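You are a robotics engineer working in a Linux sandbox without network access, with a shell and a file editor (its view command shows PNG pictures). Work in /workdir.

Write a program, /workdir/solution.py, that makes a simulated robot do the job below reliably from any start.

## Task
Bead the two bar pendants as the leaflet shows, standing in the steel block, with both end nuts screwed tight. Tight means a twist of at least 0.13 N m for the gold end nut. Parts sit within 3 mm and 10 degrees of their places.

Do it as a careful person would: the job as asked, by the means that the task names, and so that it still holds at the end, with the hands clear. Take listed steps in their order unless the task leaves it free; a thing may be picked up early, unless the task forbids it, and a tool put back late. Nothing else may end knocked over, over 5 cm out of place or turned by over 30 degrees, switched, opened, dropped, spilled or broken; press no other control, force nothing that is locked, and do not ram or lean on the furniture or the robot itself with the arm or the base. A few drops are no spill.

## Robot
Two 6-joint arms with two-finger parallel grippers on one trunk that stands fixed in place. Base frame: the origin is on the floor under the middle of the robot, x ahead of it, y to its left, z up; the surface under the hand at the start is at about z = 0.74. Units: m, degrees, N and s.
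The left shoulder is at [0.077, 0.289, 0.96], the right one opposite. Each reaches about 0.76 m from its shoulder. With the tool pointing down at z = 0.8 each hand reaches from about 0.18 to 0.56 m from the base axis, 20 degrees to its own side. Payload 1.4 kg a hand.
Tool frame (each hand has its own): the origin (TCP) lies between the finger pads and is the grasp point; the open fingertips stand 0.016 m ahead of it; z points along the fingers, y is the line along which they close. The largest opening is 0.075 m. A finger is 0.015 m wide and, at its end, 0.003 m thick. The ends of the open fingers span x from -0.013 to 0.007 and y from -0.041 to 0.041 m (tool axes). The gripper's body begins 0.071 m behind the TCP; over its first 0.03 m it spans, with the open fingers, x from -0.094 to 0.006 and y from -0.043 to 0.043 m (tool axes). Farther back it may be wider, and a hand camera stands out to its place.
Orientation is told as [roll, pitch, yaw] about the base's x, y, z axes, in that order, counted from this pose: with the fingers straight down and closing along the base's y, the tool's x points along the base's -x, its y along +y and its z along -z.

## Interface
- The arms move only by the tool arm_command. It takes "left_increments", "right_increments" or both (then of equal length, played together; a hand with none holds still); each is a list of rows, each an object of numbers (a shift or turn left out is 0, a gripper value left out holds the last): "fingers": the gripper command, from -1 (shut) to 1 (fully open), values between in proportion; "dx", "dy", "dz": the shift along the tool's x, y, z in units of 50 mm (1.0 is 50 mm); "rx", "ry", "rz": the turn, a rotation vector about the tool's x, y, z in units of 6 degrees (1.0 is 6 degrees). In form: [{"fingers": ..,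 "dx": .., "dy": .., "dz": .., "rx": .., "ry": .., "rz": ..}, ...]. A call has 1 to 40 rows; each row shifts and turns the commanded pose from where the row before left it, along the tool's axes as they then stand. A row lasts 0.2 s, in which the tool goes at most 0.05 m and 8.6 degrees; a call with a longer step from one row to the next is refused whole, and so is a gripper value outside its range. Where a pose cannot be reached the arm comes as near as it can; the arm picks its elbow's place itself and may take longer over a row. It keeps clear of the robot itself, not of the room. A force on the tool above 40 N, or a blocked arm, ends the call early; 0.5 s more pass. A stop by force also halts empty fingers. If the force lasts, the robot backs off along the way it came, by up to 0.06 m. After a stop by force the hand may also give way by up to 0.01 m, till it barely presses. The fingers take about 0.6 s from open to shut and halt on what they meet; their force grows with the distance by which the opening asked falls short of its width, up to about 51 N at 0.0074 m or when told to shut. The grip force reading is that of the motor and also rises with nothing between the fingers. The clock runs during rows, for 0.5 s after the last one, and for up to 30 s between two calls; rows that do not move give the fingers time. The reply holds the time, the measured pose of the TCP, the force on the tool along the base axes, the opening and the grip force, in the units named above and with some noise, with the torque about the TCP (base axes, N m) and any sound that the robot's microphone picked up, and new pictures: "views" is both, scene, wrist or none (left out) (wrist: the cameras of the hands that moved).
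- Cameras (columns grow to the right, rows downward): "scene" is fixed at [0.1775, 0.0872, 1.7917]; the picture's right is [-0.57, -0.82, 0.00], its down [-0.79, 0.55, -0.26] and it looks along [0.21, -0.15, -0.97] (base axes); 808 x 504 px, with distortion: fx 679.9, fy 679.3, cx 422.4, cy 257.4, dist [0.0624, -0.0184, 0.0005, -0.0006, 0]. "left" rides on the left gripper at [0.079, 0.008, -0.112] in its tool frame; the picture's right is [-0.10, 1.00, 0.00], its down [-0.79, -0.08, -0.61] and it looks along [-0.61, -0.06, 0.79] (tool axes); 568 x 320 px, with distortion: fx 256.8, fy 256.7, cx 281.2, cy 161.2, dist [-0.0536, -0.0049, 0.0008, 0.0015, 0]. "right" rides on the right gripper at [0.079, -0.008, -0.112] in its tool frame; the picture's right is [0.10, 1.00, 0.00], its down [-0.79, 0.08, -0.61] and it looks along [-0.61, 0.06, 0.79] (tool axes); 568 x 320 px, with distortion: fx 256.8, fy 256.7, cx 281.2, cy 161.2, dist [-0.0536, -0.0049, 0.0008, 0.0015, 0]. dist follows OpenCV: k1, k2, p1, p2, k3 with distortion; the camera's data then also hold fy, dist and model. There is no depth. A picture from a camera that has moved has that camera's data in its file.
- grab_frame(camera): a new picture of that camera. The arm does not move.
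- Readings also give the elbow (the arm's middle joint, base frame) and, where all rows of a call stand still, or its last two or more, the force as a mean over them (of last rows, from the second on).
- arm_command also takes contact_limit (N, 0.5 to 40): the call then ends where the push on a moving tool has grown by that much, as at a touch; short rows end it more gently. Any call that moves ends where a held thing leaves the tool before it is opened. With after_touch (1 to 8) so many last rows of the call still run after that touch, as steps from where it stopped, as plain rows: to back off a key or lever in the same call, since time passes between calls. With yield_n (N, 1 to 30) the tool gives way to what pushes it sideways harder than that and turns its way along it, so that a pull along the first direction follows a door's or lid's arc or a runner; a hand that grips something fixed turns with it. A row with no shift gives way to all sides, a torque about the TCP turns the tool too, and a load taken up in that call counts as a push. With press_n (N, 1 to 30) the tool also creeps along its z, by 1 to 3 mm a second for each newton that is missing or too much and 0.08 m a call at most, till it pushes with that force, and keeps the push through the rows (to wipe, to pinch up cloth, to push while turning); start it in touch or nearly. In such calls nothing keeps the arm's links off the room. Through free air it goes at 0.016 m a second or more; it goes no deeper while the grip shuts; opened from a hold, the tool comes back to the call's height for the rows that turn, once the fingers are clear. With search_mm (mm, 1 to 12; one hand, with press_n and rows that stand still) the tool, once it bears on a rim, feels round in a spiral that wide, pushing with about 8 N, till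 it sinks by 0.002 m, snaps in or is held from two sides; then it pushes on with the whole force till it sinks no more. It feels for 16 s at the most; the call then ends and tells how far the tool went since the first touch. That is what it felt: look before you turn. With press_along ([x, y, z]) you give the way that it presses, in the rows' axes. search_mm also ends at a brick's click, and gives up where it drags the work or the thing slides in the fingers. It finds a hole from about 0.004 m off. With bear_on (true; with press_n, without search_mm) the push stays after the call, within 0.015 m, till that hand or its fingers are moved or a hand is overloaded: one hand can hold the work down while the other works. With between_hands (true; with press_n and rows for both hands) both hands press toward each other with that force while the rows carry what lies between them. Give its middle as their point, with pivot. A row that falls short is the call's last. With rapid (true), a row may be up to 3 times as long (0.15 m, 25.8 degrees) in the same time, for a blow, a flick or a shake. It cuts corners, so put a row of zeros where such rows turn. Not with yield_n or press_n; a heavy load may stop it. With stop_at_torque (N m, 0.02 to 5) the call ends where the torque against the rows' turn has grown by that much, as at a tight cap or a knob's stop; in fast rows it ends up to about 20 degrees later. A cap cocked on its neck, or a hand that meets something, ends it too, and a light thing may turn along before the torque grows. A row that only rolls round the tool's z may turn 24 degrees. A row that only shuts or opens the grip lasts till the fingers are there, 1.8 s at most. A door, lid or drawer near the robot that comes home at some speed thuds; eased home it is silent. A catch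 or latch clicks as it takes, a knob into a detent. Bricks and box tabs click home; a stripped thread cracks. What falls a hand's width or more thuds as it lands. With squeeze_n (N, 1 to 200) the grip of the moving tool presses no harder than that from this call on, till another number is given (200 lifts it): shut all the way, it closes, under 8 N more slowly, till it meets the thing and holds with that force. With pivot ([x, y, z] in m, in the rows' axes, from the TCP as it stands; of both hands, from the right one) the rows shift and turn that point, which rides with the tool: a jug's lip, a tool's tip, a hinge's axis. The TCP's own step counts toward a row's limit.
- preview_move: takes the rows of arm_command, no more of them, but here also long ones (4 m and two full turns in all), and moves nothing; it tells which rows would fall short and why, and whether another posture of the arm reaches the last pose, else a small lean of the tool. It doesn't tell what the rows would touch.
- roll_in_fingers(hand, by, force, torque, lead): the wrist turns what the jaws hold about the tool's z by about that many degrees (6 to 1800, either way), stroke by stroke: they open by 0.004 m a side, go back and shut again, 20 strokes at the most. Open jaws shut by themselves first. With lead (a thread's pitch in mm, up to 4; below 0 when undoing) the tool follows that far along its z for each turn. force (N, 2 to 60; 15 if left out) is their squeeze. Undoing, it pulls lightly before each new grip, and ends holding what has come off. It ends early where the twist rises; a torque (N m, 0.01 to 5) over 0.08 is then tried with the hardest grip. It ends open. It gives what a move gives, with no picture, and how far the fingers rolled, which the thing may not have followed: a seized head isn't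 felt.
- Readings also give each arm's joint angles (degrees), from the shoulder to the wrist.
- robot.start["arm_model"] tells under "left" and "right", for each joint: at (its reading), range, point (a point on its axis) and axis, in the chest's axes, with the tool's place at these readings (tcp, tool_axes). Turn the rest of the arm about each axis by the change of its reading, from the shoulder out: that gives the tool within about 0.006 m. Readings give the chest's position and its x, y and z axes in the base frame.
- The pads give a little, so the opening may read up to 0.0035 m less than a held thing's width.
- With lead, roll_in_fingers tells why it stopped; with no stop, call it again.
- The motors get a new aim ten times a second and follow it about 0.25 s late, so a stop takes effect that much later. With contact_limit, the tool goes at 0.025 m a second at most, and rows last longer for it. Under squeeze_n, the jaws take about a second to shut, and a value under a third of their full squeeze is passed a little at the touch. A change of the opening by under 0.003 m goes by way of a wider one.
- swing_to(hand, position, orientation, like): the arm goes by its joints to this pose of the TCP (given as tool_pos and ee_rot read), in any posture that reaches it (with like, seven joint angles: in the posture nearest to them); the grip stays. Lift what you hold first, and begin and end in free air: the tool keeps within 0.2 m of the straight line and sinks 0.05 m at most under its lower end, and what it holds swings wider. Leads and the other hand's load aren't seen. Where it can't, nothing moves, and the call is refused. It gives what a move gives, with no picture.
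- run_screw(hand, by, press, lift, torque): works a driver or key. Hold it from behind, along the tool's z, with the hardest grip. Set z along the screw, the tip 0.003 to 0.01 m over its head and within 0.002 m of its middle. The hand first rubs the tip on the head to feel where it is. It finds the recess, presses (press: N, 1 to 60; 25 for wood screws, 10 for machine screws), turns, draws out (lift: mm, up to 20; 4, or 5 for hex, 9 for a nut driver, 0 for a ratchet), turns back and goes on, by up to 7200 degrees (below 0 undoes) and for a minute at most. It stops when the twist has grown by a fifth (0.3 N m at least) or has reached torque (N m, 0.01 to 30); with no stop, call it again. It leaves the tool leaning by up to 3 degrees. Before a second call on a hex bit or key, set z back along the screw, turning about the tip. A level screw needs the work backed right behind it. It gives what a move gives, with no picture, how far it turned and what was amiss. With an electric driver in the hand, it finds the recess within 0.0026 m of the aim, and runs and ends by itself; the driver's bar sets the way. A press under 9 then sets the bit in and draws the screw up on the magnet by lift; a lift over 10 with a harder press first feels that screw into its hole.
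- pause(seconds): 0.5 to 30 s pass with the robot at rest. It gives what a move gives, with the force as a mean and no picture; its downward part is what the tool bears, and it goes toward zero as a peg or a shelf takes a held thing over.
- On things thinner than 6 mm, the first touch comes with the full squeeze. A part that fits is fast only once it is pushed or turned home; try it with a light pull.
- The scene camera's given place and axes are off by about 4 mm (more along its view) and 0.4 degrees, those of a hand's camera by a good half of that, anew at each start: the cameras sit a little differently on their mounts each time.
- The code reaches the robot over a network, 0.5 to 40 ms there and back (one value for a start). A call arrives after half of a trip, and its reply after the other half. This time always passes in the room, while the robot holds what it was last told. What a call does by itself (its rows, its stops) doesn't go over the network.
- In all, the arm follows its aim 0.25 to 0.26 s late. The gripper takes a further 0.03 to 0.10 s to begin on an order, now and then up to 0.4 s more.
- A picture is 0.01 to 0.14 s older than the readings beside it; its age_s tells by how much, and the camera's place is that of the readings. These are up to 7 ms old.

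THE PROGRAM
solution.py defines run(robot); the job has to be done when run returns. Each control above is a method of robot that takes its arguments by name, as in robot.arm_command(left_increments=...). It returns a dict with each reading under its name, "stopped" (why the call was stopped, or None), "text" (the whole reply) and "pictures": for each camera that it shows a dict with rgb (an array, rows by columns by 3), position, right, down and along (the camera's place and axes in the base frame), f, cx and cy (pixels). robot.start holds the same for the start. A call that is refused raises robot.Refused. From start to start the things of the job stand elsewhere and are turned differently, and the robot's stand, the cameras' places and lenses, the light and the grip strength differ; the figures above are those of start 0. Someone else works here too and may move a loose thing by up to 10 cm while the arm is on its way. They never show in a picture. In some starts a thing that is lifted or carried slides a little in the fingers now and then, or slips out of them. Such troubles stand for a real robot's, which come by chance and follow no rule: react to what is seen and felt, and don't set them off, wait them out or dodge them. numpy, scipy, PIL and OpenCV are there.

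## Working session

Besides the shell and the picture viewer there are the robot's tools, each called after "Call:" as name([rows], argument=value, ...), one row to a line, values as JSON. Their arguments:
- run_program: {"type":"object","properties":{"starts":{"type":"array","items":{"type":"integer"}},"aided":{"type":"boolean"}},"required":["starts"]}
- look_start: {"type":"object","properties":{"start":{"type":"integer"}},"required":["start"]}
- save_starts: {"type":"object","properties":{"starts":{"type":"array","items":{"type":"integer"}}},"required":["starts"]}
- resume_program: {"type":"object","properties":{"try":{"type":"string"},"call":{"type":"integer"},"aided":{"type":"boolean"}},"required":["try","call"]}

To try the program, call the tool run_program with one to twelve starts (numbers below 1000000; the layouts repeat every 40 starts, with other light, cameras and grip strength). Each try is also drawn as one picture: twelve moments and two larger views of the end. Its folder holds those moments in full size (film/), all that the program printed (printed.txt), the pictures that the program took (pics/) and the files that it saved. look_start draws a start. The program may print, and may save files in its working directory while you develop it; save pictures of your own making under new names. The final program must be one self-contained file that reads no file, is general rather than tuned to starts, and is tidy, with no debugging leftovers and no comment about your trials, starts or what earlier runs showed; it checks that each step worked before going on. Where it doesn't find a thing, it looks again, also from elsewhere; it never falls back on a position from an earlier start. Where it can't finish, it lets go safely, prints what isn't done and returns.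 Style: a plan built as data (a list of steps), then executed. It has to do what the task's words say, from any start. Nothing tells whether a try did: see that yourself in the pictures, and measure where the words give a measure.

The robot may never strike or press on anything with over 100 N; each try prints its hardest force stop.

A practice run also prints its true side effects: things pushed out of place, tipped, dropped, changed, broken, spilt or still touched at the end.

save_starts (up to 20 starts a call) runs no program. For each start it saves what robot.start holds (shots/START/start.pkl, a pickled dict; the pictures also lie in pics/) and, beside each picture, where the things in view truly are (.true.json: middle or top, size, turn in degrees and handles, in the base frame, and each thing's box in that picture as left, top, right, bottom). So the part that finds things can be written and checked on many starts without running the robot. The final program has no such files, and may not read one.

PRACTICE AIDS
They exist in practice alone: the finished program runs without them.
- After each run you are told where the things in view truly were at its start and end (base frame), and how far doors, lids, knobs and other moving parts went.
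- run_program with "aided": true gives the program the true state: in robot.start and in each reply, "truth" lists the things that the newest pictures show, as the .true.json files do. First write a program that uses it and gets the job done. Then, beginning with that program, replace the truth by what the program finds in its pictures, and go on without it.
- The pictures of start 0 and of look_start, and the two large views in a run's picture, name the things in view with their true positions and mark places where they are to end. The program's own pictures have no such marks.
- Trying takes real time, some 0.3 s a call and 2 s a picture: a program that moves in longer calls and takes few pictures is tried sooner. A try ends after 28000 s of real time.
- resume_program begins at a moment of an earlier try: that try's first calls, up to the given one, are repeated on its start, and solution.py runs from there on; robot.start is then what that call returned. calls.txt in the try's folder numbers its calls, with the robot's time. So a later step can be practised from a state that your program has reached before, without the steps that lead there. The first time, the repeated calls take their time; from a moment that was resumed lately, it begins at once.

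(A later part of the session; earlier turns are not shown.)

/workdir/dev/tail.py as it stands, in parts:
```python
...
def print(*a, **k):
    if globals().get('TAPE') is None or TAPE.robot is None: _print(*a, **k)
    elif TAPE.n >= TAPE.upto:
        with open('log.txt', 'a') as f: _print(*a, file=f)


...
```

```bash
cd /workdir && cat src/60_job.py src/90_plan.py
```

```text
# ---------------------------------------------------------------- the job

PARK = {"left": np.array([0.22, 0.42, 0.97]), "right": np.array([0.22, -0.42, 0.97])}
SIGN = {"left": 1, "right": -1}
OVERVIEWS = [((-0.09, 0.12, 0.93), -25, 15, 0.04), ((-0.06, 0.02, 0.9), -10, 25, 0.02),
             ((0.01, 0.06, 0.91), -90, -15, 0.075), ((0.01, 0.19, 0.91), -90, -15, 0.02),
             ((0.01, 0.33, 0.91), -80, -15, 0.075)]
TAB_TILT = np.radians(10)
TAB_PUSHES = np.repeat([[2.5, 0, -0.5], [0.3, 3, -0.5], [2, 0.3, -1], [0.3, 2, -1], [0.3, 0.3, -1.5]], 3, 0)
SEARCH = np.array([[0, 0], [1.5, 0], [-1.5, 0], [0, 0], [3, 0], [-3, 0], [0, 1.3], [0, -1.3]]) / 1000


class Job:
    """The robot's skills, and what it knows of the work."""

    def __init__(self, robot):
        self.robot = robot
        self.calibration = Calibration()
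        self.arms = {hand: Arm(robot, hand, self.calibration) for hand in HANDS}
        self.arm = None
        self.hold = None
        self.parts = []
        self.strung = {side: [] for side in HANDS}

    @property
    def fixtures(self):
        return self.calibration.fixtures()

    def choices(self, side, part):
        others = [other for other in self.parts if other is not part]
        return Choices(self.arms, self.fixtures, others, self.strung, side)

    # ---- arms

    def park(self):
        """Move the working arm out of the way."""
        arm, self.arm = self.arm, None
        if arm:
            place = PARK[arm.hand]
            arm.travel((place, attitude(arm.bearing(place), 12)))

    def use(self, arm):
        if arm is not self.arm:
            self.park()
        self.arm = arm
        return arm

    # ---- looking

    def look(self, arm):
        """The hand's newest picture, posed by the fixtures that it shows."""
        view = arm.picture()
        if self.hold:
            held = self.hold.part.moved(self.hold.point, self.hold.axis)
            view.hidden |= cover(view, [held.points], 5)
        empty = [side for side in HANDS if not self.strung[side]]
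        view.located = self.calibration.locate(arm, view, empty)
        log("look", arm.hand[0], view.located > 0, f"{view.fits.sum()}/{len(view.fits)}")
        return view

    def overview(self, arm, number):
        """Take a hand to one of the places from which it sees much of the table."""
        (x, y, z), yaw, lean, opening = OVERVIEWS[number]
        side = SIGN[arm.hand]
        pose = self.fixtures.board.point([x, side * y, z]), attitude(side * yaw, lean)
        self.use(arm).travel(arm.eased(pose), opening=opening, look=True)
        arm.learn_mount()

    def find_board(self):
        """Of the places where the board seems to be, take the one that best fits a hand's picture."""
        guesses = board_guesses(View(self.robot.start["pictures"]["scene"]))
        for number, arm in product((0, 1), self.arms.values()):
            self.calibration.start_over(guesses[0])
            self.overview(arm, number)
            view = arm.picture()
            trials = guesses + board_guesses(view.at(*self.calibration.camera_pose(arm)), 2)
            shares = []
            for board in trials:
                self.calibration.start_over(board)
                shares.append(self.calibration.locate(arm, view, HANDS))
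            log("board", np.array(trials).ravel(), np.array(shares))
            if max(shares) > 0:
                self.calibration.start_over(next(b for b, s in zip(trials, shares) if s > max(shares) - 0.03))
                self.calibration.locate(arm, view, HANDS)
                return
        raise Trouble("the board was not found")

    def get_bearings(self):
        """Park the arms, find the board, and learn each arm's errors from pictures of it."""
        for hand, arm in self.arms.items():
            arm.learn_mount()
            arm.anchor()
            arm.go((PARK[hand], attitude(arm.bearing(PARK[hand]), 12)))
        self.find_board()
        views = []
        for arm, number in product(self.arms.values(), range(len(OVERVIEWS))):
            self.overview(arm, number)
            views.append(self.look(arm))
        self.survey(views)

    def survey(self, views):
        raise NotImplementedError

    def find(self, name):
        found = [part for part in self.parts if part.name == name]
        if not found:
            raise Trouble(f"no {name} was found")
        return max(found, key=lambda part: part.centre[1])

    def sighted(self, view, part, span):
        """The part's middle, from its outline in a picture and the height at which it rests."""
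        shift, score = search(view, part, level_ways(view, part.centre), (span, span))
        log("sighted", part.name, shift * 1e3, round(score, 2), (part.centre + shift) * 1e3)
        if score < 0.3:
            raise Trouble(f"the {part.name} was not where it had been seen")
        return part.centre + shift

    def measure_hold(self, view):
        """Find the held part in the picture; its height in the fingers is known from the grip."""
        arm, part, point, axis = self.hold
        view = view.at(*arm.mount)
        view.hidden = cover(view, hand_hulls(arm.opening), 1)
        ways = np.array([np.cross(axis, [0, 1, 0]), [0, 1, 0]])
        shift, score = search(view, part.moved(point, axis), ways, (0.009, 0.0015))
        log("hold", (point + shift) * 1e3, shift * 1e3, round(score, 2))
        self.hold = self.hold._replace(point=point + shift)

    def rod_tip(self, view, side):
        """Where the tip of a seated bar is."""
        tip = self.fixtures.slot(side) + BAR_HEIGHT * UP
        shift, score = search(view, Part("tip", tip), level_ways(view, tip), (0.003, 0.005))
        log("rod", shift * 1e3, round(score, 2))
        return tip + shift

    # ---- taking and putting down

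    def pick(self, part, grip):
        """Set the fingertips down on either side of a part, and shut them on it."""
        arm, R, point, opening = grip
        self.use(arm)
        floor = float(self.fixtures.ground(part.centre))
        height = R[2] @ (point - fingertip(R))

        def level():
            return flat(part.centre) + (floor + height) * UP

        arm.travel(pose_for(point, level() + 0.025 * UP, R), opening=opening, look=True)
        part.centre = self.sighted(self.look(arm), part, 0.009)
        for _ in range(4):
            arm.go(pose_for(point, level() + 0.016 * UP, R), step=0.006)
            depth = arm.come_down(point, level(), 0.005, 0.001)
            if depth > 0.0025:
                depth = level()[2] - arm.lower(point, level()[2] - 0.011)
            log("touch", round(depth * 1e3, 1))
            if depth > 0.008:
                raise Trouble("the fingertips did not meet the surface")
            if depth < -0.004:
                raise Trouble("the fingertips came down on something")
            arm.relax(look=True)
            self.calibration.touched(arm, fingertip(R), floor)
            part.centre = self.sighted(self.look(arm), part, 0.005)
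            off = (level() - arm.place(point)) @ rot_z(np.radians(yaw_and_lean(R)[0]))
            log("off", off * 1e3)
            if abs(off[0]) < 0.0025 and abs(off[1]) < 0.0035:
                break
        arm.fingers(0, squeeze_n=part.kind.squeeze)
        log("shut", round(arm.opening * 1e3, 1))
        if not 0.0095 < arm.opening < 0.0165:
            raise Trouble(f"the fingers did not get hold of the {part.name}")
        p, R = arm.pose
        middle = ((part.centre - p) @ R) * [1, 0, 1]
        middle += R[2] * (part.centre[2] - floor - R[2] @ (middle - fingertip(R)))
        self.hold = Hold(arm, part, middle, unit((part.axis @ R) * [1, 0, 1]))
        self.parts.remove(part)
        arm.go((p + 0.004 * UP, R), (p + 0.02 * UP, R), step=0.008, look=True)
        self.measure_hold(self.look(arm))

    def release(self, opening=0.025):
        arm, self.hold = self.hold.arm, None
        arm.relax()
        arm.fingers(opening)

    def put_down(self, side):
        """Put the held part on a free place of the board."""
        arm, part, point, axis = self.hold
        placing = self.choices(side, part).put_down(self.hold)
        if placing is None:
            raise Trouble("there is no room to put a part down")
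        _, place, R = placing
        arm.travel(pose_for(point, place + 0.01 * UP, R))
        arm.lower(point, place[2] - 0.004)
        self.parts.append(part.moved(flat(arm.place(point)) + (BOARD_Z + part.kind.half) * UP, UP))
        self.release()

    def bring(self, name, side):
        """Get a part into a hand that can put it on; returns the tool's axes for that."""
        for _ in range(6):
            part = self.find(name)
            choices = self.choices(side, part)
            grip = choices.grip(part, self.arm)
            if grip is None:
                raise Trouble(f"there is no way to grip the {name}")
            yaw = yaw_and_lean(grip.R)[0] - np.degrees(self.fixtures.stand.place[2])
            R = choices.over_slot(Hold(grip.arm, part, grip.point, part.axis @ grip.R), yaw)
            log("grip", name, part.centre, grip.arm.hand, np.round(yaw_and_lean(grip.R)), grip.point * 1e3, R is not None)
            self.pick(part, grip)
            if R is not None:
                return R
            self.put_down(side)
        raise Trouble(f"the {name} could not be brought into reach")

    # ---- putting together

    def seat(self, name, side):
        """Stand a bar in a slot: a corner of its tab goes in first and slides into the slot's corner."""
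        upright = self.bring(name, side)
        arm, way = self.hold.arm, np.array([-1, SIGN[side], 0])
        for twist in np.radians([0, 4, -4, 0, 7, -7]):
            block = self.fixtures.block.R
            R = rot_z(twist) @ upright
            tilt = block @ rot_y(way[0] * TAB_TILT) @ rot_x(-way[1] * TAB_TILT) @ block.T

            def corner():
                return (self.hold.point - (BAR.half + TAB_LENGTH) * self.hold.axis
                        + upright.T @ block @ (way * TAB_HALF))

            def entry():
                return self.fixtures.slot(side) + block @ (way * [0.0005, 0.003, 0])

            over = pose_for(corner(), entry() + 0.014 * UP, tilt @ R)
            if norm(flat(arm.pose[0] - over[0])) < 0.02:
                arm.go(over, step=0.008, look=True)
            else:
                arm.travel(over, look=True)
            self.measure_hold(self.look(arm))
            slot = self.fixtures.slot(side)
            if arm.come_down(corner(), entry(), 0.003, 0.0008) < 0:
                arm.lower(corner(), BLOCK_Z - 0.003)
            nook, pushes = slot + block @ (way * [*SLOT_HALF, 0]), (TAB_PUSHES * (way + UP)) @ block.T
            arm.push_about(corner(), nook - 0.002 * UP, pushes)
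            log("  slid", (arm.place(corner()) - nook) @ block * 1e3)
            arm.follow([pose_for(corner(), nook - 0.006 * UP, R)], turn=2.5, push=pushes[-1])
            log("  upright", (arm.place(corner()) - nook) @ block * 1e3)
            if arm.place(corner())[2] < BLOCK_Z - 0.004:
                break
            arm.go((arm.pose[0] + 0.014 * UP, arm.pose[1]), step=0.005)
        else:
            raise Trouble("the bar did not go into its slot")
        point, seated = self.hold.point, slot + BAR.half * UP
        arm.follow([pose_for(point, seated, R)], step=0.003, push=-1.5 * UP)
        log("seated", (arm.place(point) - seated) * 1e3)
        if arm.place(point)[2] > seated[2] + 0.0025:
            raise Trouble("the bar did not go down into its slot")
        self.release()
        self.strung[side].append(name)
        arm.go(pose_for(point, seated + 0.03 * UP, R), pose_for(point, seated + 0.075 * UP, R),
               step=0.02, look=True)
        self.rod_tip(self.look(arm), side)

    def put_on(self, name, side):
        """Bring a bead or a nut onto a bar's tip; returns the tip's place and the tool's axes."""
        R = self.bring(name, side)
        arm, tip = self.hold.arm, self.fixtures.slot(side) + BAR_HEIGHT * UP
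        ahead = rot_z(np.radians(yaw_and_lean(R)[0]))

        def end():
            return self.hold.point - self.hold.part.kind.half * self.hold.axis

        arm.travel(pose_for(end(), tip + 0.013 * UP, R), look=True)
        for offset in SEARCH:
            view = self.look(arm)
            self.measure_hold(view)
            tip = self.rod_tip(view, side)
            log("  over", (arm.place(end()) - tip) @ ahead * 1e3)
            if arm.come_down(end(), tip + ahead[:, :2] @ offset, 0.0055) > 0.003:
                return tip, R
            arm.lower(end(), tip[2] + 0.014, look=True)
        raise Trouble(f"the {name} did not go on")

    def string(self, name, side):
        """Thread a bead onto a bar and lower it toward the one before."""
        tip, R = self.put_on(name, side)
        arm, _, point, _ = self.hold
        rest = BLOCK_Z + 2 * BAR.half + (2 * len(self.strung[side]) - 1) * BEAD.half
        low = flat(tip) + max(rest + 0.004, tip[2] - 0.025) * UP
        arm.follow([pose_for(point, low, R)], step=0.005)
        log("lowered", (arm.place(point) - low) * 1e3)
        self.release()
        self.strung[side].append(name)
        arm.go(pose_for(point, tip + 0.012 * UP, R), step=0.012, look=True)
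        self.look(arm)

    def cap(self, name, side):
        """Set a nut on a bar's tip."""
        tip, R = self.put_on(name, side)
        arm, _, point, _ = self.hold
        arm.follow([pose_for(point, tip + 0.003 * UP, R)], push=-UP)
        log("capped", (arm.place(point) - tip) * 1e3)
        self.release()
        self.strung[side].append(name)
        arm.go(pose_for(point, tip + 0.022 * UP, R), step=0.012, look=True)
        self.look(arm)

    def stroke_for(self, place):
        """An arm, and the poses of its widest clockwise stroke about a nut."""
        for span in range(90, 20, -10):
            for arm in sorted(self.arms.values(), key=lambda arm: arm is not self.arm):
                turns = [attitude(arm.bearing(place) + turn, 15) for turn in np.linspace(span, -span, span // 4 + 2)]
                poses = [pose_for(pad_point(R, 0.0065, 0), place, R) for R in turns]
                if all(arm.reaches(pose) and self.calibration.joints_for(arm.hand, pose)[2] > arm.STRETCHED
                       for pose in poses):
                    return arm, poses
        raise Trouble("no arm can turn the nut")

    def tighten(self, name, side):
        """Screw a nut down, stroke by stroke."""
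        place = self.fixtures.slot(side) + (BAR_HEIGHT + 0.001) * UP
        arm, poses = self.stroke_for(place)
        self.use(arm)
        p, R = poses[0]
        arm.travel((p + 0.025 * UP, R), opening=0.025, look=True)
        self.look(arm)
        arm.go(poses[0], step=0.006)
        count = 0
        for stroke in range(int(2600 / (8 * len(poses)))):
            squeeze = 10 + 4 * count
            arm.fingers(0, squeeze_n=squeeze)
            point = pad_point(R, 0.0065, 0)
            log("stroke", stroke, len(poses), squeeze, round(arm.opening * 1e3, 1), (arm.place(point) - place) * 1e3)
            arm.follow(poses[1:], turn=8.4, push=-UP * (1.0 if stroke < 2 else 0.0), look=True)
            log("   turned", np.degrees(arm.lag), (arm.place(point) - place) * 1e3, arm.reply[arm.hand + "_moment"],
                [(t["centre"], t["yaw"], t["tilt"]) for t in TAPE.truth if ("nut" in t["name"] or "block" in t["name"] or "bar" in t["name"]) and norm(flat(TAPE.to_world(t["centre"]) - place)) < (0.04 if "block" in t["name"] else 0.02)])
            count += abs(np.degrees(arm.lag[5])) > 0.9
            arm.fingers(0.024)
            if count > 3:
                break
            arm.go(*poses[-2::-1], turn=8.4)
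        arm.go((arm.pose[0] + 0.03 * UP, arm.pose[1]), step=0.01)
# ---------------------------------------------------------------- the plan

PLAN = [
    (Job.seat, "bar", "left"), (Job.seat, "bar", "right"),
    (Job.string, "red", "left"), (Job.string, "green", "right"),
    (Job.string, "white", "left"), (Job.string, "blue", "right"),
    (Job.string, "black", "left"), (Job.string, "yellow", "right"),
    (Job.string, "white", "left"), (Job.string, "blue", "right"),
    (Job.cap, "nut", "left"), (Job.tighten, "nut", "left"),
    (Job.cap, "nut", "right"), (Job.tighten, "nut", "right"),
]


def run(robot):
    job = Job(robot)
    job.get_bearings()
    for skill, name, side in PLAN:
        log("=====", skill.__name__, name, side)
        skill(job, name, side)
    job.park()
```

```bash
cd /workdir && cat dev/build.py dev/tail.py dev/lib.py dev/svl.py dev/sv.py dev/ed.py dev/strip.py exp/aid.py
```

```text
"""build.py [final] | [experiment.py] [tape upto]"""
import sys,glob
def source(): return '\n\n'.join(open(f).read().rstrip('\n')+'\n' for f in sorted(glob.glob('/workdir/src/*.py')))
if __name__=='__main__':
    a=sys.argv[1:]; s=source()
    if a[:1]!=['final']:
        if a and a[0].endswith('.py'): s+='\n\n'+open(a.pop(0)).read()
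        s+='\nMAIN = run\nRESUME = %r\n'%((a[0],int(a[1])) if a else (),)+open('/workdir/dev/tail.py').read()
    compile(s,'solution.py','exec'); open('/workdir/solution.py','w').write(s)


# ================================================================ development harness
import pickle as _pickle, os as _os, traceback as _tb
np.set_printoptions(precision=2, suppress=True, linewidth=190)


def _pack(r):
    r = dict(r)
    if r.get('pictures'):
        r['pictures'] = {k: dict(v, rgb=cv2.imencode('.png', v['rgb'])[1]) for k, v in r['pictures'].items()}
    return r


def _unpack(r):
    r = dict(r)
    if r.get('pictures'):
        r['pictures'] = {k: dict(v, rgb=cv2.imdecode(v['rgb'], 1)) for k, v in r['pictures'].items()}
    return r


class ReplayEnd(BaseException):
    pass


class Tape:
    """Records calls; replays the first `upto` calls of an old tape before going live."""
    def __init__(s, robot, old=None, upto=None):
        s.robot = robot; s.old = _pickle.load(open(old, 'rb')) if old else None
        s.upto = (len(s.old) - 1 if upto is None else upto) if old else 0
        s.Refused = robot.Refused if robot else type('Refused', (Exception,), {})
        s.start = _unpack(s.old[0][2]) if old else robot.start
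        s.log = [('start', {}, _pack(s.start))]; s.truth = s.start.get('truth'); s.pics = 0; s.t = 0; s.seen = {}

    @property
    def n(s): return len(s.log) - 1

    def __getattr__(s, name):
        def call(**kw):
            i = len(s.log)
            if i <= s.upto:
                if s.old[i][0] != name: raise ReplayEnd(f'diverged at {i}: {name} for {s.old[i][0]}')
                s.log.append(s.old[i]); r = _unpack(s.old[i][2])
            elif s.robot is None: raise ReplayEnd('end of tape')
            else:
                r = getattr(s.robot, name)(**kw); s.log.append((name, kw, _pack(r)))
            if r.get('truth'): s.truth = r['truth']
            s.t = r.get('t', s.t)
            if r.get('stopped'): print('!!!! stopped', i, r['stopped'])
            s.pics += len(r.get('pictures') or {})
            return r
        return call


_print = print


def print(*a, **k):
    if globals().get('TAPE') is None or TAPE.robot is None: _print(*a, **k)
    elif TAPE.n >= TAPE.upto:
        with open('log.txt', 'a') as f: _print(*a, file=f)


def log(*a):
    if globals().get('TAPE') is not None: print(TAPE.n, '%.0f' % TAPE.t, *a)


def run(robot):
    global TAPE
    TAPE = Tape(robot, *RESUME)
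    try:
        MAIN(TAPE)
    except Exception:
        print(_tb.format_exc()); _print(_tb.format_exc()[-300:])
    finally:
        _pickle.dump(TAPE.log, open('tape.pkl', 'wb'))
        _print('calls', TAPE.n, 'pictures', TAPE.pics)
import sys,glob,pickle
sys.path.insert(0,'/workdir/dev')
for _f in sorted(glob.glob('/workdir/src/*.py')): exec(compile(open(_f).read(),_f,'exec'))
_main=globals().get('run')
exec(open('/workdir/dev/tail.py').read())
run=_main
def last_run(start=None): return sorted(glob.glob('/workdir/runs/*_start%s'%('*' if start is None else start)))[-1]
def load_tape(d): return [(n,k,_unpack(r)) for n,k,r in pickle.load(open(d+'/tape.pkl','rb'))]
def crop(rgb,uv,h=40,S=4,flip=False):
    M=np.float32([[1/S,0,uv[0]-h+.5/S],[0,1/S,uv[1]-h+.5/S]])
    im=cv2.warpAffine(np.ascontiguousarray(rgb[...,::-1]),M,(2*h*S,2*h*S),flags=cv2.INTER_CUBIC|cv2.WARP_INVERSE_MAP)
    return im[::-1,::-1].copy() if flip else im
def sheet(ims,n,name='/workdir/tmp/a.png'):
    ims=list(ims)+[ims[0]*0]*(-len(ims)%n); cv2.imwrite(name,np.vstack([np.hstack(ims[i:i+n]) for i in range(0,len(ims),n)]))
def label(im,t): cv2.putText(im,str(t),(3,14),0,.45,(0,255,0),1,cv2.LINE_AA); return im
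def scatter(x,y,cols=None,size=420,title=''):
    x=np.array(x,float);y=np.array(y,float); im=np.full((size,size,3),255,np.uint8)
    def sc(v): lo,hi=v.min(),v.max(); hi+=1e-9; return lo,hi,40+(v-lo)/(hi-lo)*(size-55)
    a,b,u=sc(x); c,d,w=sc(y)
    for t in np.linspace(0,1,5):
        k=int(40+t*(size-55)); cv2.line(im,(k,0),(k,size),(225,)*3); cv2.line(im,(0,size-k),(size,size-k),(225,)*3)
        cv2.putText(im,'%.3g'%(a+t*(b-a)),(k-18,size-8),0,.35,(0,0,0)); cv2.putText(im,'%.3g'%(c+t*(d-c)),(0,size-k),0,.35,(0,0,0))
    for i in range(len(x)): cv2.circle(im,(int(u[i]),size-int(w[i])),3,(0,0,0) if cols is None else tuple(int(t) for t in cols[i]),-1)
    cv2.putText(im,title,(50,12),0,.45,(0,0,0)); return im
def overlay(view,pts,centre=None,h=20,S=10,flip=True,stretch=False):
    uv=view.project(pts); c=uv.mean(0) if centre is None else np.array(centre,float)
    im=crop(view.rgb,c,h,S)
    if stretch: im=((im-float(im.min()))/(float(im.max())-im.min())*255).astype(np.uint8)
    for u in (uv-c+h)*S-.5: cv2.circle(im,(int(u[0]*4),int(u[1]*4)),5,(0,255,0),-1,cv2.LINE_AA,2)
    return im[::-1,::-1].copy() if flip else im
def replay(exp,tape,upto=None):
    """runs an experiment file on a tape, offline"""
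    global TAPE
    TAPE=Tape(None,tape+'/tape.pkl',upto); exec(open(exp).read(),globals())
    try: run(TAPE)
    except ReplayEnd as e: _print(e)
def rerun(d,patch=None,quiet=True):
    """replays a run offline with the solution.py that it ran; returns its globals"""
    s=open(d+'/solution.py').read(); G={'__name__':'x'}; exec(compile(s,'old','exec'),G)
    if quiet: G['print']=lambda *a,**k:None
    if patch: patch(G)
    G['TAPE']=G['Tape'](None,d+'/tape.pkl')
    try: G['MAIN'](G['TAPE'])
    except BaseException as e: _print('  end:',repr(e)[:100])
    return G
exec(open('/workdir/dev/lib.py').read())
def mk(o):
    v=View(dict(rgb=o['rgb'],position=o['p'],right=o['R'][:,0],down=o['R'][:,1],along=o['R'][:,2],f=o['f'][0],fy=o['f'][1],cx=o['c'][0],cy=o['c'][1],dist=o['dist']))
    v.hidden=o['hidden'] if 'hidden' in o else cover(v,hand_hulls(o['opening']),1); return v
def unpk(o):
    rgb=cv2.imdecode(o['rgb'],1); v=mk(dict(o,rgb=rgb,hidden=np.unpackbits(o['hidden']).reshape(rgb.shape[:2])>0)); v.located=o['located']; return v
def load_sv():
    D={}
    for f in sorted(glob.glob('/workdir/tmp/sv*.pkl')): D.update(pickle.load(open(f,'rb')))
    return D
"""sv.py out pattern...: collects survey views (and later looks) with the truth in the program's frame"""
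exec(open('/workdir/dev/ds.py').read().split("def collect")[0])
LAY=pickle.load(open('/workdir/dev/layouts.pkl','rb'))
def tname(t):
    n=t['name']; return 'bar' if 'bar' in n else 'nut' if 'nut' in n else n.split()[0]
def pk(view): return dict(rgb=cv2.imencode('.png',view.rgb)[1],p=view.p,R=view.R,f=view.f,c=view.c,dist=view.dist,hidden=np.packbits(view.hidden),located=view.located)
def unpk(o):
    rgb=cv2.imdecode(o['rgb'],1); v=mk(dict(o,rgb=rgb,hidden=np.unpackbits(o['hidden']).reshape(rgb.shape[:2])>0)); v.located=o['located']; return v
def collect(pats):
  out={}
  for d in sorted(sum((glob.glob('/workdir/runs/'+p+'*') for p in pats),[])):
    rec=dict(extra=[])
    def patch(G):
        J=G['Job']; s0=J.survey; l0=J.look
        def survey(self,views):
            s0(self,views); T=G['TAPE']; rec['views']=[pk(v) for v in views]; rec['board']=self.fixtures.board.place; rec['block']=self.fixtures.block.place
            seen=[]
            for n,k,r in T.log:
                for t in r.get('truth') or []:
                    if ('bead' in t['name'].split() or 'nut' in t['name']) and not any(t['name']==u['name'] and norm(np.array(t['centre'])-u['centre'])<.008 for u in seen): seen.append(t)
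            rec['truth']=[(tname(t),T.to_world(t['centre']),t['tilt'],t['yaw']) for t in seen]
            if not d.split('/')[-1].startswith('026'): raise G['ReplayEnd']('done')
        def look(self,arm):
            v=l0(self,arm)
            if 'views' in rec: rec['extra'].append(pk(v))
            return v
        J.survey=survey; J.look=look
    rerun(d,patch)
    if 'views' in rec: out[int(d.split('start')[-1])]=rec
  return out
if __name__=='__main__' and len(sys.argv)>2:
    out=collect(sys.argv[2:]); pickle.dump(out,open('/workdir/tmp/'+sys.argv[1],'wb')); print({k:(len(v['views']),len(v['truth']),len(v['extra'])) for k,v in out.items()})
def sub(f,a,b,n=1):
    f='/workdir/'+f; s=open(f).read(); assert a in s,(f,a); open(f,'w').write(s.replace(a,b) if n==0 else s.replace(a,b,n))
def span(f,a,b,new):
    """replace from the start of a up to (not including) b; b=None: to the end"""
    f='/workdir/'+f; s=open(f).read(); i=s.index(a); j=len(s) if b is None else s.index(b,i+1); open(f,'w').write(s[:i]+new+s[j:])
"""strip.py run from [to] [h S n dy]: crops around the fingertips"""
import sys
exec(open('/workdir/dev/lib.py').read())
a=sys.argv[1:]; d=a[0] if '/' in a[0] else sorted(glob.glob('/workdir/runs/'+a[0]+'*'))[-1]
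v=[int(x) for x in a[1:]]; v+= [0,9999,36,4,5,0][len(v):]
T=load_tape(d); ims=[]
for i,(n,k,r) in enumerate(T):
    if v[0]<=i<=v[1] and r.get('pictures'):
        for h,p in r['pictures'].items():
            if h=='scene': continue
            ims.append(label(crop(p['rgb'],(280,125-v[5]),v[2],v[3],True) if v[2] else np.ascontiguousarray(p['rgb'][::-1,::-1,::-1]),f'{i} {h[0]}'))
sheet(ims,v[4])
def tname(t):
    n=t['name']; return 'bar' if 'bar' in n else 'nut' if 'nut' in n else n.split()[0]
def _survey(self,views):
    seen=[]
    for n,k,r in TAPE.log:
        for t in r.get('truth') or []:
            if not any(t['name']==u['name'] and norm(np.array(t['centre'])-u['centre'])<.008 for u in seen): seen.append(t)
    B=np.array([t for t in seen if 'board' in t['name']][0]['centre'])*[1,1,0]
    TAPE.to_world=lambda c:self.fixtures.board.point(np.array(c)-B)
    log('board',self.fixtures.board.place,B)
    self.parts=[Part('bar',p+UP*BAR.half) for p in self.fixtures.board.point(STAND_ON_BOARD+BARS_IN_STAND)]
    for t in seen:
        if 'bead' in t['name'].split() or 'nut' in t['name']: self.parts.append(Part(tname(t),TAPE.to_world(t['centre'])))
Job.survey=_survey
```

View /workdir/start0/pics/000_scene.png

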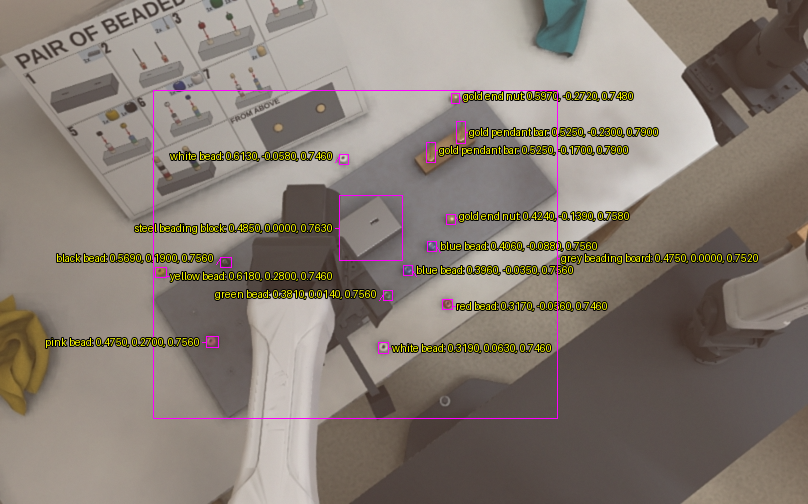

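```bash
cd /workdir && ls runs | tail -40; ls exp tmp | head -80; cat exp/p1.py; sed -n 1,140p runs/024_start44/log.txt | cut -c1-170
```

```text
016_start40
016_start41
016_start42
016_start44
016_start46
016_start53
017_start40
018_start40
019_start40
019_start44
020_start41
020_start43
020_start59
021_start41
021_start42
022_start41
023_start42
023_start44
023_start46
023_start53
024_start42
024_start44
024_start46
025_start42
025_start46
025_start62
026_start100
026_start103
026_start105
026_start107
026_start108
026_start111
026_start117
026_start87
026_start91
026_start94
026_start95
026_start96
027_start87
027_start96
exp:
a1.py
aid.py
base.py
common.py
e1.py
e10.py
e11.py
e12.py
e13.py
e2.py
e3.py
e4.py
e5.py
e6.py
e7.py
e8.py
e9.py
kin.py
p1.py
s1.py
t1.py
vis.py

tmp:
a.png
an.py
an2.py
ard.py
ard2.py
b.png
ba.py
cases.pkl
cases2.pkl
det.py
det2.py
det3.py
det4.py
det5.py
ds.pkl
ds.py
ds2.pkl
e.py
lags.pkl
m0.png
m12.png
m18.png
m6.png
mont.py
o0.txt
o1.txt
rows.pkl
src_old
stack.pkl
sv.pkl
t.py
t2.py
t3.py
t4.py
tab.py
def run(robot):
    import pickle
    job=Job(robot); job.calibration.x[:]=0
    for hand, arm in job.arms.items():
        arm.anchor(); arm.go((PARK[hand], attitude(arm.bearing(PARK[hand]), 12)))
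    def row(A,Bp):
        v=np.r_[(Bp[0]-A[0])@A[1]/.05,np.degrees(rot_vector(A[1].T@Bp[1]))/6]
        return dict(zip(("dx","dy","dz","rx","ry","rz"),v.tolist()))
    rng=np.random.default_rng(int(abs(robot.start['left_tool_pos'][0])*1e6)); out=[]
    hand='right'; a=job.arms[hand]
    while len(out)<450:
        p=np.array([rng.uniform(.15,.31),rng.uniform(-.5,.2),rng.choice([rng.uniform(.755,.8),rng.uniform(.8,.94)])]); R=attitude(a.bearing(p)+rng.uniform(-100,100),rng.uniform(-28,42))
        q=inverse(hand,(p,R)); pts,_,_=chain(hand,q)
        if min((q-JOINT_LOW).min(),(JOINT_HIGH-q).min())<np.radians(4) or norm(flat(pts[3]-BASE[hand]))<.2: continue
        b=p+BULKY_POINTS[:,:3]@R.T
        gap=(box_distance(b[:,::2]-TRUNK_CORNER)-BULKY_POINTS[:,3]).min()
        if gap<-.012 or (b[:,0]-BULKY_POINTS[:,3]).min()>.2: continue
        mid=(p+[.1,0,.06],R)
        r=robot.robot.preview_move(right_increments=[row(a.aim,mid),row(mid,(p,R))])
        out.append((p,R,r['text']))
        if len(out)==1: print({k:v for k,v in r.items()})
    pickle.dump(out,open('prev.pkl','wb'))
6 13 look l True 339/349
7 15 look l True 361/362
8 19 look l True 180/231
9 22 look l True 79/116
10 24 look l True 72/103
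12 34 look r True 372/375
13 37 look r True 392/396
14 42 look r True 157/174
15 44 look r True 181/207
16 46 look r True 150/172
16 46 board [ 0.37 -0.06  0.  ] [ 0.38 -0.05  0.  ]
16 46 ===== seat bar left
16 46 grip bar [ 0.42 -0.23  0.77] right [11. 21.] [ 1.   0.  13.6] True
17 52 look r True 398/405
17 52 sighted bar [0.18 0.05 0.  ] 0.44 [ 416.18 -228.25  768.7 ]
18 53     line up [-10.66  -0.36] [-0.1   0.86  0.09 -0.34  0.02  0.35]
19 54     line up [-0.41 -0.49] [-0.06 -0.07 -0.07 -0.33 -0.04  0.04]
20 55     line up [-0.45 -0.4 ] [ 0.03  0.44  0.05 -0.07  0.04 -0.04]
21 56     down [-0.48  0.36  0.18] [ 0.02  1.34 -0.02 -0.01 -0.03 -0.06]
21 56 touch -0.2
22 57 look r True 383/400
22 57 sighted bar [0.64 0.05 0.  ] 0.46 [ 416.81 -228.21  768.7 ]
22 57 off [ 0.93  0.32 -0.05]
23 59 shut 13.1
24 60 look r True 390/395
24 60 hold [ 1.2   0.   14.57] [ 0.7   0.   -0.26] 0.23
25 65 look r True 348/357
25 65 hold [ 0.85 -0.12 14.7 ] [-0.35 -0.12  0.13] 0.23
25 65     line up [-6.13 -0.88] [-0.01  0.48  0.7  -0.74 -0.54  0.06]
26 66     line up [ 0.6  -0.25] [ 0.06  0.02 -0.05 -0.48 -0.63 -0.04]
27 67     line up [ 0.64 -0.33] [ 0.03  0.54  0.08 -0.11 -0.04  0.02]
28 68     down [0.17 0.53 0.14] [ 0.07  0.89 -0.08  0.01  0.05  0.01]
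29 72   slid [ 0.7  -1.45 -6.07]
30 74   upright [  0.2   -0.39 -10.69]
31 75 seated [-0.25 -0.07 -0.58]
34 79 look r True 279/284
34 79 rod [0.69 0.44 0.  ] 0.58
34 79 ===== seat bar right
34 79 grip bar [ 0.42 -0.29  0.77] right [ 2. 21.] [ 1.   0.  13.6] True
35 83 look r True 282/291
35 83 sighted bar [0.37 0.03 0.  ] 0.47 [ 416.37 -288.27  768.7 ]
36 84     line up [-9.98 -0.53] [-0.62  0.37  0.42 -0.55  0.82  0.73]
37 85     line up [-0.39 -0.53] [-0.1   0.06 -0.06 -0.57  0.09  0.06]
38 86     line up [ 0.06 -0.68] [-0.04  0.63 -0.04  0.15  0.03 -0.04]
39 87     down [0.15 1.15 0.3 ] [ 0.14  1.53  0.06 -0.07 -0.12  0.03]
39 87 touch -0.3
40 88 look r True 265/277
40 88 sighted bar [1.04 0.09 0.  ] 0.44 [ 417.41 -288.18  768.7 ]
40 88 off [ 0.91 -0.76 -0.11]
41 90 shut 12.7
42 92 look r True 274/278
42 92 hold [ 0.98  0.25 14.64] [ 0.47  0.25 -0.17] 0.26
43 96 look r True 397/411
43 96 hold [ 0.86  0.12 14.68] [-0.12 -0.12  0.04] 0.29
43 96     line up [-12.41   0.47] [ 0.01  0.9  -0.11 -0.51  0.08 -0.28]
44 97     line up [-0.02  0.08] [-0.06  0.06 -0.14 -0.33  0.    0.06]
45 98     line up [-0.76  0.08] [ 0.08  0.69 -0.12 -0.    0.01 -0.04]
46 99     down [-1.02 -0.71 -1.03] [ 0.    0.88  0.03 -0.07 -0.02 -0.02]
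47 103   slid [ 1.31 -0.55 -3.21]
48 105   upright [ 0.52 -0.49 -8.76]
49 106 seated [-0.23 -0.35 -0.49]
52 110 look r True 377/383
52 110 rod [ 0.22 -0.23  0.  ] 0.6
52 110 ===== string red left
52 110 grip red [0.42 0.33 0.75] left [ 5. 21.] [ 1.    0.   13.07] True
54 117 look l True 93/132
54 117 sighted red [0.36 0.26 0.  ] 1.12 [418.36 330.26 746.  ]
55 118     line up [-11.61  -0.21] [-0.2   0.87  0.52 -0.79  0.25 -0.37]
56 119     line up [-0.23 -0.13] [-0.1  -0.01  0.03 -0.88  0.1  -0.01]
57 120     line up [-0.63 -0.41] [-0.06  0.7  -0.05 -0.04 -0.08  0.09]
58 122     down [-0.93  1.05 -1.12] [-0.16  1.36  0.06  0.04  0.08  0.05]
58 122 touch 1.1
59 122 look l True 114/155
59 122 sighted red [-0.21  0.25  0.  ] 0.99 [418.15 330.5  746.  ]
59 122 off [ 1.67 -1.76  0.39]
60 124 shut 14.4
61 126 look l True 102/138
61 126 hold [-1.17 -0.13 13.84] [-0.59 -0.12  0.22] 0.9
62 131 look l True 281/297
62 131 hold [-0.93 -0.13 13.75] [ 0.23  0.   -0.09] 0.92
62 131 rod [ 0.12 -0.14  0.  ] 0.63
62 131   over [-2.25  0.01 14.14]
62 131     line up [-5.82 -0.22] [-0.29  1.11  0.12 -0.45  0.33  0.31]
63 132     line up [-0.05 -0.08] [-0.02 -0.1   0.01 -0.47  0.05 -0.01]
64 133     line up [-0.17 -0.26] [-0.05  1.03 -0.02 -0.01 -0.03  0.04]
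65 134     down [-1.6   1.99 -7.68] [-0.01  0.86 -0.18  0.1  -0.01 -0.03]
66 136 lowered [-1.02  0.97 -1.76]
69 139 look l True 291/310
69 139 ===== string green right
69 139 grip green [0.28 0.   0.76] left [-54.  21.] [ 1.    0.   13.07] True
70 142 look l True 276/298
70 142 sighted green [0.02 0.44 0.  ] 1.02 [280.02   0.44 756.  ]
71 144     line up [-11.32  -2.06] [-0.58  0.84  0.29 -0.51  0.57  0.49]
72 145     line up [-2.22  0.94] [-0.15  0.02  0.02 -1.06 -0.01  0.09]
73 146     line up [-0.31  0.08] [-0.01 -0.03  0.02 -1.15  0.3  -0.05]
74 147     line up [0.11 0.23] [-0.03  0.44 -0.02  0.13  0.07  0.04]
75 148     down [ 0.01  0.05 -0.17] [ 0.21  1.18  0.11 -0.16 -0.12 -0.05]
75 148 touch 0.2
76 149 look l True 244/265
76 149 sighted green [ 0.11 -0.18  0.  ] 0.8 [280.13   0.27 756.  ]
76 149 off [ 0.48 -0.23  0.35]
77 151 shut 14.1
78 152 look l True 257/285
78 152 hold [ 0.37 -0.12 13.27] [-0.12 -0.12  0.04] 0.99
79 156 look l True 219/221
79 156 hold [ 0.49 -0.12 13.22] [ 0.12  0.   -0.04] 0.97
79 156 rod [ 0.27 -1.19  0.  ] 0.64
79 156   over [-1.39 -3.84 13.62]
79 156     line up [-4.61  3.31] [ 0.05  1.01  0.06 -0.1   0.25  0.11]
80 157     line up [-1.33  0.52] [ 0.06  0.05 -0.28 -0.42  0.47  0.01]
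81 158     line up [-2.5   0.27] [ 0.05  0.69 -0.46  0.15 -0.05 -0.02]
82 159     line up [0.37 0.46] [-0.05  0.12 -0.39  0.09  0.45  0.01]
83 160     line up [-1.53 -0.47] [-0.14 -0.01 -0.49  0.44  0.45  0.07]
84 161     line up [-0.46 -0.46] [ 0.15 -0.04 -0.01 -0.44 -0.38 -0.07]
85 162     line up [-0.31 -0.19] [-0.02 -0.03  0.09 -0.58 -0.44  0.01]
86 162     down [ 0.05  0.8  -2.21] [ 0.02  1.1  -0.26  0.31 -0.1  -0.  ]
87 164 look l True 227/232
87 164 hold [ 0.37 -0.12 13.27] [-0.12  0.    0.04] 0.97
87 164 rod [-0.07 -0.54  0.  ] 0.47
87 164   over [ 1.46 -0.37  5.49]
87 164     line up [-1.35  0.28] [-0.05 -1.55  0.07 -0.17  0.07  0.02]
88 165     line up [-1.35  0.31] [ 0.14  0.68  0.02 -0.01 -0.05 -0.02]
89 166     line up [-0.74  0.43] [-0.14  0.04  0.03 -0.55  0.38 -0.03]
90 167     line up [2.11 0.11] [ 0.14 -0.05 -0.17  0.1   0.45  0.03]
91 168     line up [0.03 0.25] [ 0.03  0.08 -0.07  0.42 -0.02 -0.01]
92 169     down [-0.65  0.07 -3.44] [-0.06  0.75  0.05  0.03  0.03  0.04]
93 171 lowered [-1.19  0.35 -1.22]
96 174 look l True 227/233
96 174 ===== string white left
96 174 grip white [0.21 0.08 0.75] left [-41.  -0.] [-0.   0.  11.5] False
97 186 look l True 184/184
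97 186 sighted white [-0.18 -0.17  0.  ] 0.57 [208.82  82.83 746.  ]
98 187     line up [-10.95  -0.39] [-0.03  0.52 -0.49 -0.45  0.21  0.04]
99 188     line up [-0.9  -0.18] [-0.05  0.12 -0.07 -0.56  0.07  0.01]
100 189     line up [-1.   -0.28] [-0.13  0.33  0.02 -0.05 -0.09  0.02]
101 190     line up [-0.15 -0.3 ] [ 0.05  0.12 -0.08 -0.28  0.   -0.03]
102 191     down [-0.46  0.79 -0.46] [-0.04  1.53  0.15 -0.23  0.06  0.08]
102 191 touch 0.5
103 192 look l True 177/183
103 192 sighted white [-0.53  0.72  0.  ] 0.51 [208.29  83.55 746.  ]
```

```bash
cd /workdir && grep -h -E "stroke|turned|=====" runs/025_start42/log.txt | cut -c1-150 | sed -n 1,70p; python3 - <<'E'
import pickle
S=pickle.load(open('/workdir/tmp/stack.pkl','rb')); print(type(S),len(S)); 
e=S[0]; print(type(e)); print([ (k,type(v)) for k,v in e.items()] if isinstance(e,dict) else [type(v) for v in e])
L=pickle.load(open('/workdir/dev/layouts.pkl','rb'))
for i,l in enumerate(L):
    for t in l:
        if abs(t.get('tilt',0))>5: print(i,t['name'],t['centre'],t['tilt'],t['yaw'])
E
```

```text
16 54 ===== seat bar left
35 88 ===== cap nut left
51 113 ===== _tighten nut left
54 122 stroke 0 24 12.4 [ 1.03 -1.3  -2.58]
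55 128    turned [ 0.26  0.72 -0.42  0.67 -0.79 -0.62] [-0.88  0.51 -2.84] [([0.385, 0.035, 0.802], -95.0, 0), ([0.385, 0.035, 0.843], 53.0, 0), ([0.3
58 136 stroke 1 24 12.8 [-0.16 -0.76  0.05]
59 141    turned [ 0.26  1.04 -0.51  0.45 -0.19 -0.43] [-0.01 -1.3  -1.17] [([0.385, 0.035, 0.802], -95.0, 0), ([0.385, 0.035, 0.843], -121.0, 0), ([0
62 151 stroke 2 24 12.3 [-1.13  0.16  0.82]
63 156    turned [ 0.31  0.94 -0.76  0.59 -0.12 -0.45] [ 1.1  -1.2   0.33] [([0.385, 0.035, 0.802], -95.0, 1), ([0.385, 0.036, 0.842], 60.0, 0), ([0.3
66 165 stroke 3 24 12.3 [ 0.   -0.16 -0.81]
67 170    turned [ 0.26  0.58 -0.42  0.28 -0.21 -0.52] [ 0.24 -1.06 -1.07] [([0.385, 0.035, 0.802], -95.0, 1), ([0.385, 0.035, 0.842], -119.0, 1), ([0
70 179 stroke 4 24 12.5 [-0.32  0.75 -0.52]
71 185    turned [ 0.31  0.51 -0.28  0.16  0.   -0.63] [ 1.04 -1.77 -0.99] [([0.385, 0.035, 0.802], -95.0, 0), ([0.385, 0.035, 0.842], 62.0, 0), ([0.3
74 193 stroke 5 24 12.5 [-0.44 -0.48 -0.28]
75 199    turned [ 0.28  0.53 -0.26  0.16 -0.23 -0.53] [ 0.5  -1.02 -0.65] [([0.385, 0.035, 0.802], -95.0, 0), ([0.385, 0.035, 0.842], -117.0, 0), ([0
78 207 stroke 6 24 12.6 [-0.71 -0.    0.12]
79 213    turned [ 0.35  0.41  0.02  0.   -0.22 -0.62] [ 1.14 -1.15 -0.11] [([0.385, 0.035, 0.802], -95.0, 1), ([0.385, 0.036, 0.841], 64.0, 1), ([0.3
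82 222 stroke 7 24 12.3 [ 0.07 -0.4  -0.38]
83 227    turned [ 0.24  0.81 -0.77  0.61 -0.22 -0.68] [ 0.18 -0.92 -0.76] [([0.385, 0.035, 0.802], -95.0, 0), ([0.385, 0.035, 0.841], -116.0, 0), ([0
86 236 stroke 8 24 12.3 [0.09 0.28 0.9 ]
87 242    turned [ 0.26  0.71 -0.38  0.16 -0.23 -0.44] [ 0.28 -1.02  0.13] [([0.385, 0.035, 0.802], -95.0, 0), ([0.385, 0.035, 0.84], 65.0, 0), ([0.38
90 250 stroke 9 24 12.4 [-1.14 -0.72 -0.56]
91 255    turned [ 0.27  0.98 -1.11  0.94 -0.21 -0.44] [ 0.59 -0.89 -0.87] [([0.385, 0.035, 0.802], -95.0, 0), ([0.385, 0.036, 0.84], -115.0, 0), ([0.
94 264 stroke 10 24 12.5 [-0.66  0.34 -0.4 ]
95 270    turned [ 0.24  1.27 -1.56  1.25 -0.42 -0.64] [-0.43 -0.66 -0.64] [([0.384, 0.035, 0.802], -95.0, 1), ([0.384, 0.036, 0.84], 65.0, 1), ([0.38
98 278 stroke 11 24 12.3 [0.78 0.41 0.09]
99 284    turned [ 0.27  0.67 -0.37  0.37 -0.22 -0.81] [ 0.78 -0.69 -0.07] [([0.385, 0.035, 0.802], -97.0, 0), ([0.385, 0.035, 0.84], -114.0, 0), ([0.
102 292 stroke 12 24 12.5 [ 0.02  0.65 -0.3 ]
103 298    turned [ 0.26  0.51 -0.31  0.23 -0.41 -0.71] [-0.08 -0.62 -1.15] [([0.385, 0.035, 0.802], -96.0, 0), ([0.385, 0.034, 0.84], -113.0, 0), ([0
108 311    turned [ 0.17 -0.5  -0.36  0.29 -0.32 -0.71] [-0.69 -0.94 -1.99] [-0.02, 0.07, 0.08] [4.4, 4.1, -0.1]  False
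109 313    turned [ 0.2   0.47 -0.6   0.32 -0.5  -1.09] [-0.88 -1.14 -2.51] [0.04, 0.02, 0.15] [-2.5, -4.2, 0.2]  False
110 315    turned [ 0.23  0.58 -0.58  0.26 -0.61 -0.95] [-1.21 -0.94 -1.52] [0.0, 0.02, 0.15] [0.3, 2.3, 0.4] [([0.385, 0.035, 0.802], -97.0, 0), ([0.
114 323    turned [ 0.25 -0.71  0.37 -0.07 -0.63 -1.18] [ 0.7   0.47 -0.35] [-0.04, 0.03, 0.14] [4.2, 2.3, 0.8]  False
115 325    turned [ 0.24  0.65 -0.48  0.31 -0.64 -1.51] [-0.09 -0.61 -0.51] [0.04, 0.02, 0.21] [0.1, -2.4, 0.4]  False
116 327    turned [ 0.22  0.73 -0.7   0.65 -0.51 -1.13] [-0.04 -0.32 -0.72] [0.03, 0.01, 0.1] [0.7, -0.4, 1.1] [([0.385, 0.035, 0.802], -98.0, 0), ([0
120 335    turned [ 0.31 -0.68  0.59 -0.4  -0.74 -1.46] [0.87 0.08 0.74] [-0.02, 0.03, 0.16] [5.1, 3.6, 0.3]  False
121 337    turned [ 0.24  0.7  -0.47  0.6  -0.6  -1.43] [0.87 0.41 0.14] [0.05, -0.04, 0.18] [-2.8, -4.3, 0.6]  False
122 339    turned [ 0.33  1.03 -1.06  1.22 -0.34 -1.22] [ 1.86 -0.42  0.19] [0.04, -0.05, 0.12] [-3.2, -4.8, 1.0] [([0.385, 0.035, 0.802], -98.0, 0), 
126 347    turned [ 0.15 -0.84  0.71 -0.56 -0.56 -1.79] [ 0.31  0.29 -0.02] [0.0, 0.06, 0.24] [2.7, 1.7, -0.4]  False
127 349    turned [ 0.22  0.66 -0.48  0.73 -0.52 -1.32] [ 1.3   0.7  -0.41] [0.05, -0.03, 0.15] [-2.7, -3.3, -0.7]  False
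128 352    turned [ 0.29  0.87 -0.91  0.96 -0.61 -1.42] [ 0.57 -0.22 -0.52] [0.03, 0.01, 0.15] [-1.6, -3.7, 0.4] [([0.385, 0.035, 0.802], -98.0, 0), (
132 359    turned [ 0.16 -0.71  0.48 -0.4  -0.56 -1.68] [0.1  0.1  0.04] [-0.05, 0.02, 0.29] [2.8, 2.9, 0.0]  False
133 362    turned [ 0.15  0.75 -0.66  0.83 -0.6  -1.92] [ 0.71  0.64 -0.5 ] [0.04, 0.02, 0.29] [-0.4, -1.3, 0.6]  False
134 364    turned [ 0.17  0.76 -0.68  0.8  -0.62 -2.49] [ 0.28 -0.15 -0.44] [0.03, 0.0, 0.36] [-1.3, -4.1, -0.1] [([0.385, 0.035, 0.802], -101.0, 0), 
138 371    turned [ 0.21 -0.52  0.16 -0.02 -0.67 -1.56] [0.22 0.3  0.11] [-0.04, 0.01, 0.23] [3.6, 2.6, 0.2]  False
139 373    turned [ 0.16  0.59 -0.25  0.42 -0.54 -1.68] [0.79 0.6  0.14] [0.03, -0.01, 0.29] [0.8, 0.2, -0.3]  False
140 375    turned [ 0.24  0.47 -0.09  0.47 -0.51 -2.43] [ 1.67  0.05 -0.07] [0.06, -0.03, 0.34] [-1.8, -2.3, 0.7] [([0.385, 0.035, 0.802], -101.0, 0),
144 382    turned [ 0.18 -0.47  0.13 -0.31 -0.45 -1.41] [-0.44 -0.91  0.32] [-0.01, 0.03, 0.21] [-0.5, -0.9, -0.4]  False
145 384    turned [ 0.22  0.64 -0.25  0.29 -0.84 -2.29] [0.42 0.21 0.47] [0.01, 0.0, 0.35] [-1.9, -2.8, -0.7]  False
146 386    turned [ 0.21  0.53 -0.1   0.25 -0.65 -2.35] [ 0.53 -0.12  0.34] [0.03, -0.03, 0.36] [-1.6, -2.4, 0.4] [([0.385, 0.035, 0.802], -101.0, 0),
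<class 'list'> 22
<class 'dict'>
[('run', <class 'str'>), ('rgb', <class 'numpy.ndarray'>), ('p', <class 'numpy.ndarray'>), ('R', <class 'numpy.ndarray'>), ('f', <class 'numpy.ndarray'>), ('c', <class 'numpy.ndarray'>), ('dist', <class 'numpy.ndarray'>), ('hidden', <class 'numpy.ndarray'>), ('slot', <class 'numpy.ndarray'>), ('stack', <class 'list'>), ('board', <class 'numpy.ndarray'>), ('block', <class 'numpy.ndarray'>)]
7 blue bead [0.239, 0.04, 0.747] 129 67.0
11 gold end nut [0.413, -0.43, 0.747] 129 146.0
14 white bead [0.348, 0.343, 0.747] 90 -178.0
14 blue bead [0.244, 0.048, 0.746] 180 51.0
15 gold end nut [0.597, -0.333, 0.746] 90 88.0
16 gold end nut [0.338, -0.418, 0.746] 90 -180.0
20 white bead [0.542, 0.117, 0.747] 90 88.0
20 gold end nut [0.424, -0.28, 0.747] 129 -10.0
23 black bead [0.467, 0.183, 0.746] 180 142.0
25 gold end nut [0.545, -0.291, 0.746] 90 -73.0
27 blue bead [0.236, 0.194, 0.747] 129 -60.0
27 blue bead [0.497, -0.103, 0.747] 90 95.0
28 green bead [0.31, 0.241, 0.747] 90 -99.0
31 gold end nut [0.55, -0.112, 0.746] 90 -114.0
37 gold end nut [0.412, -0.431, 0.747] 129 -147.0
```

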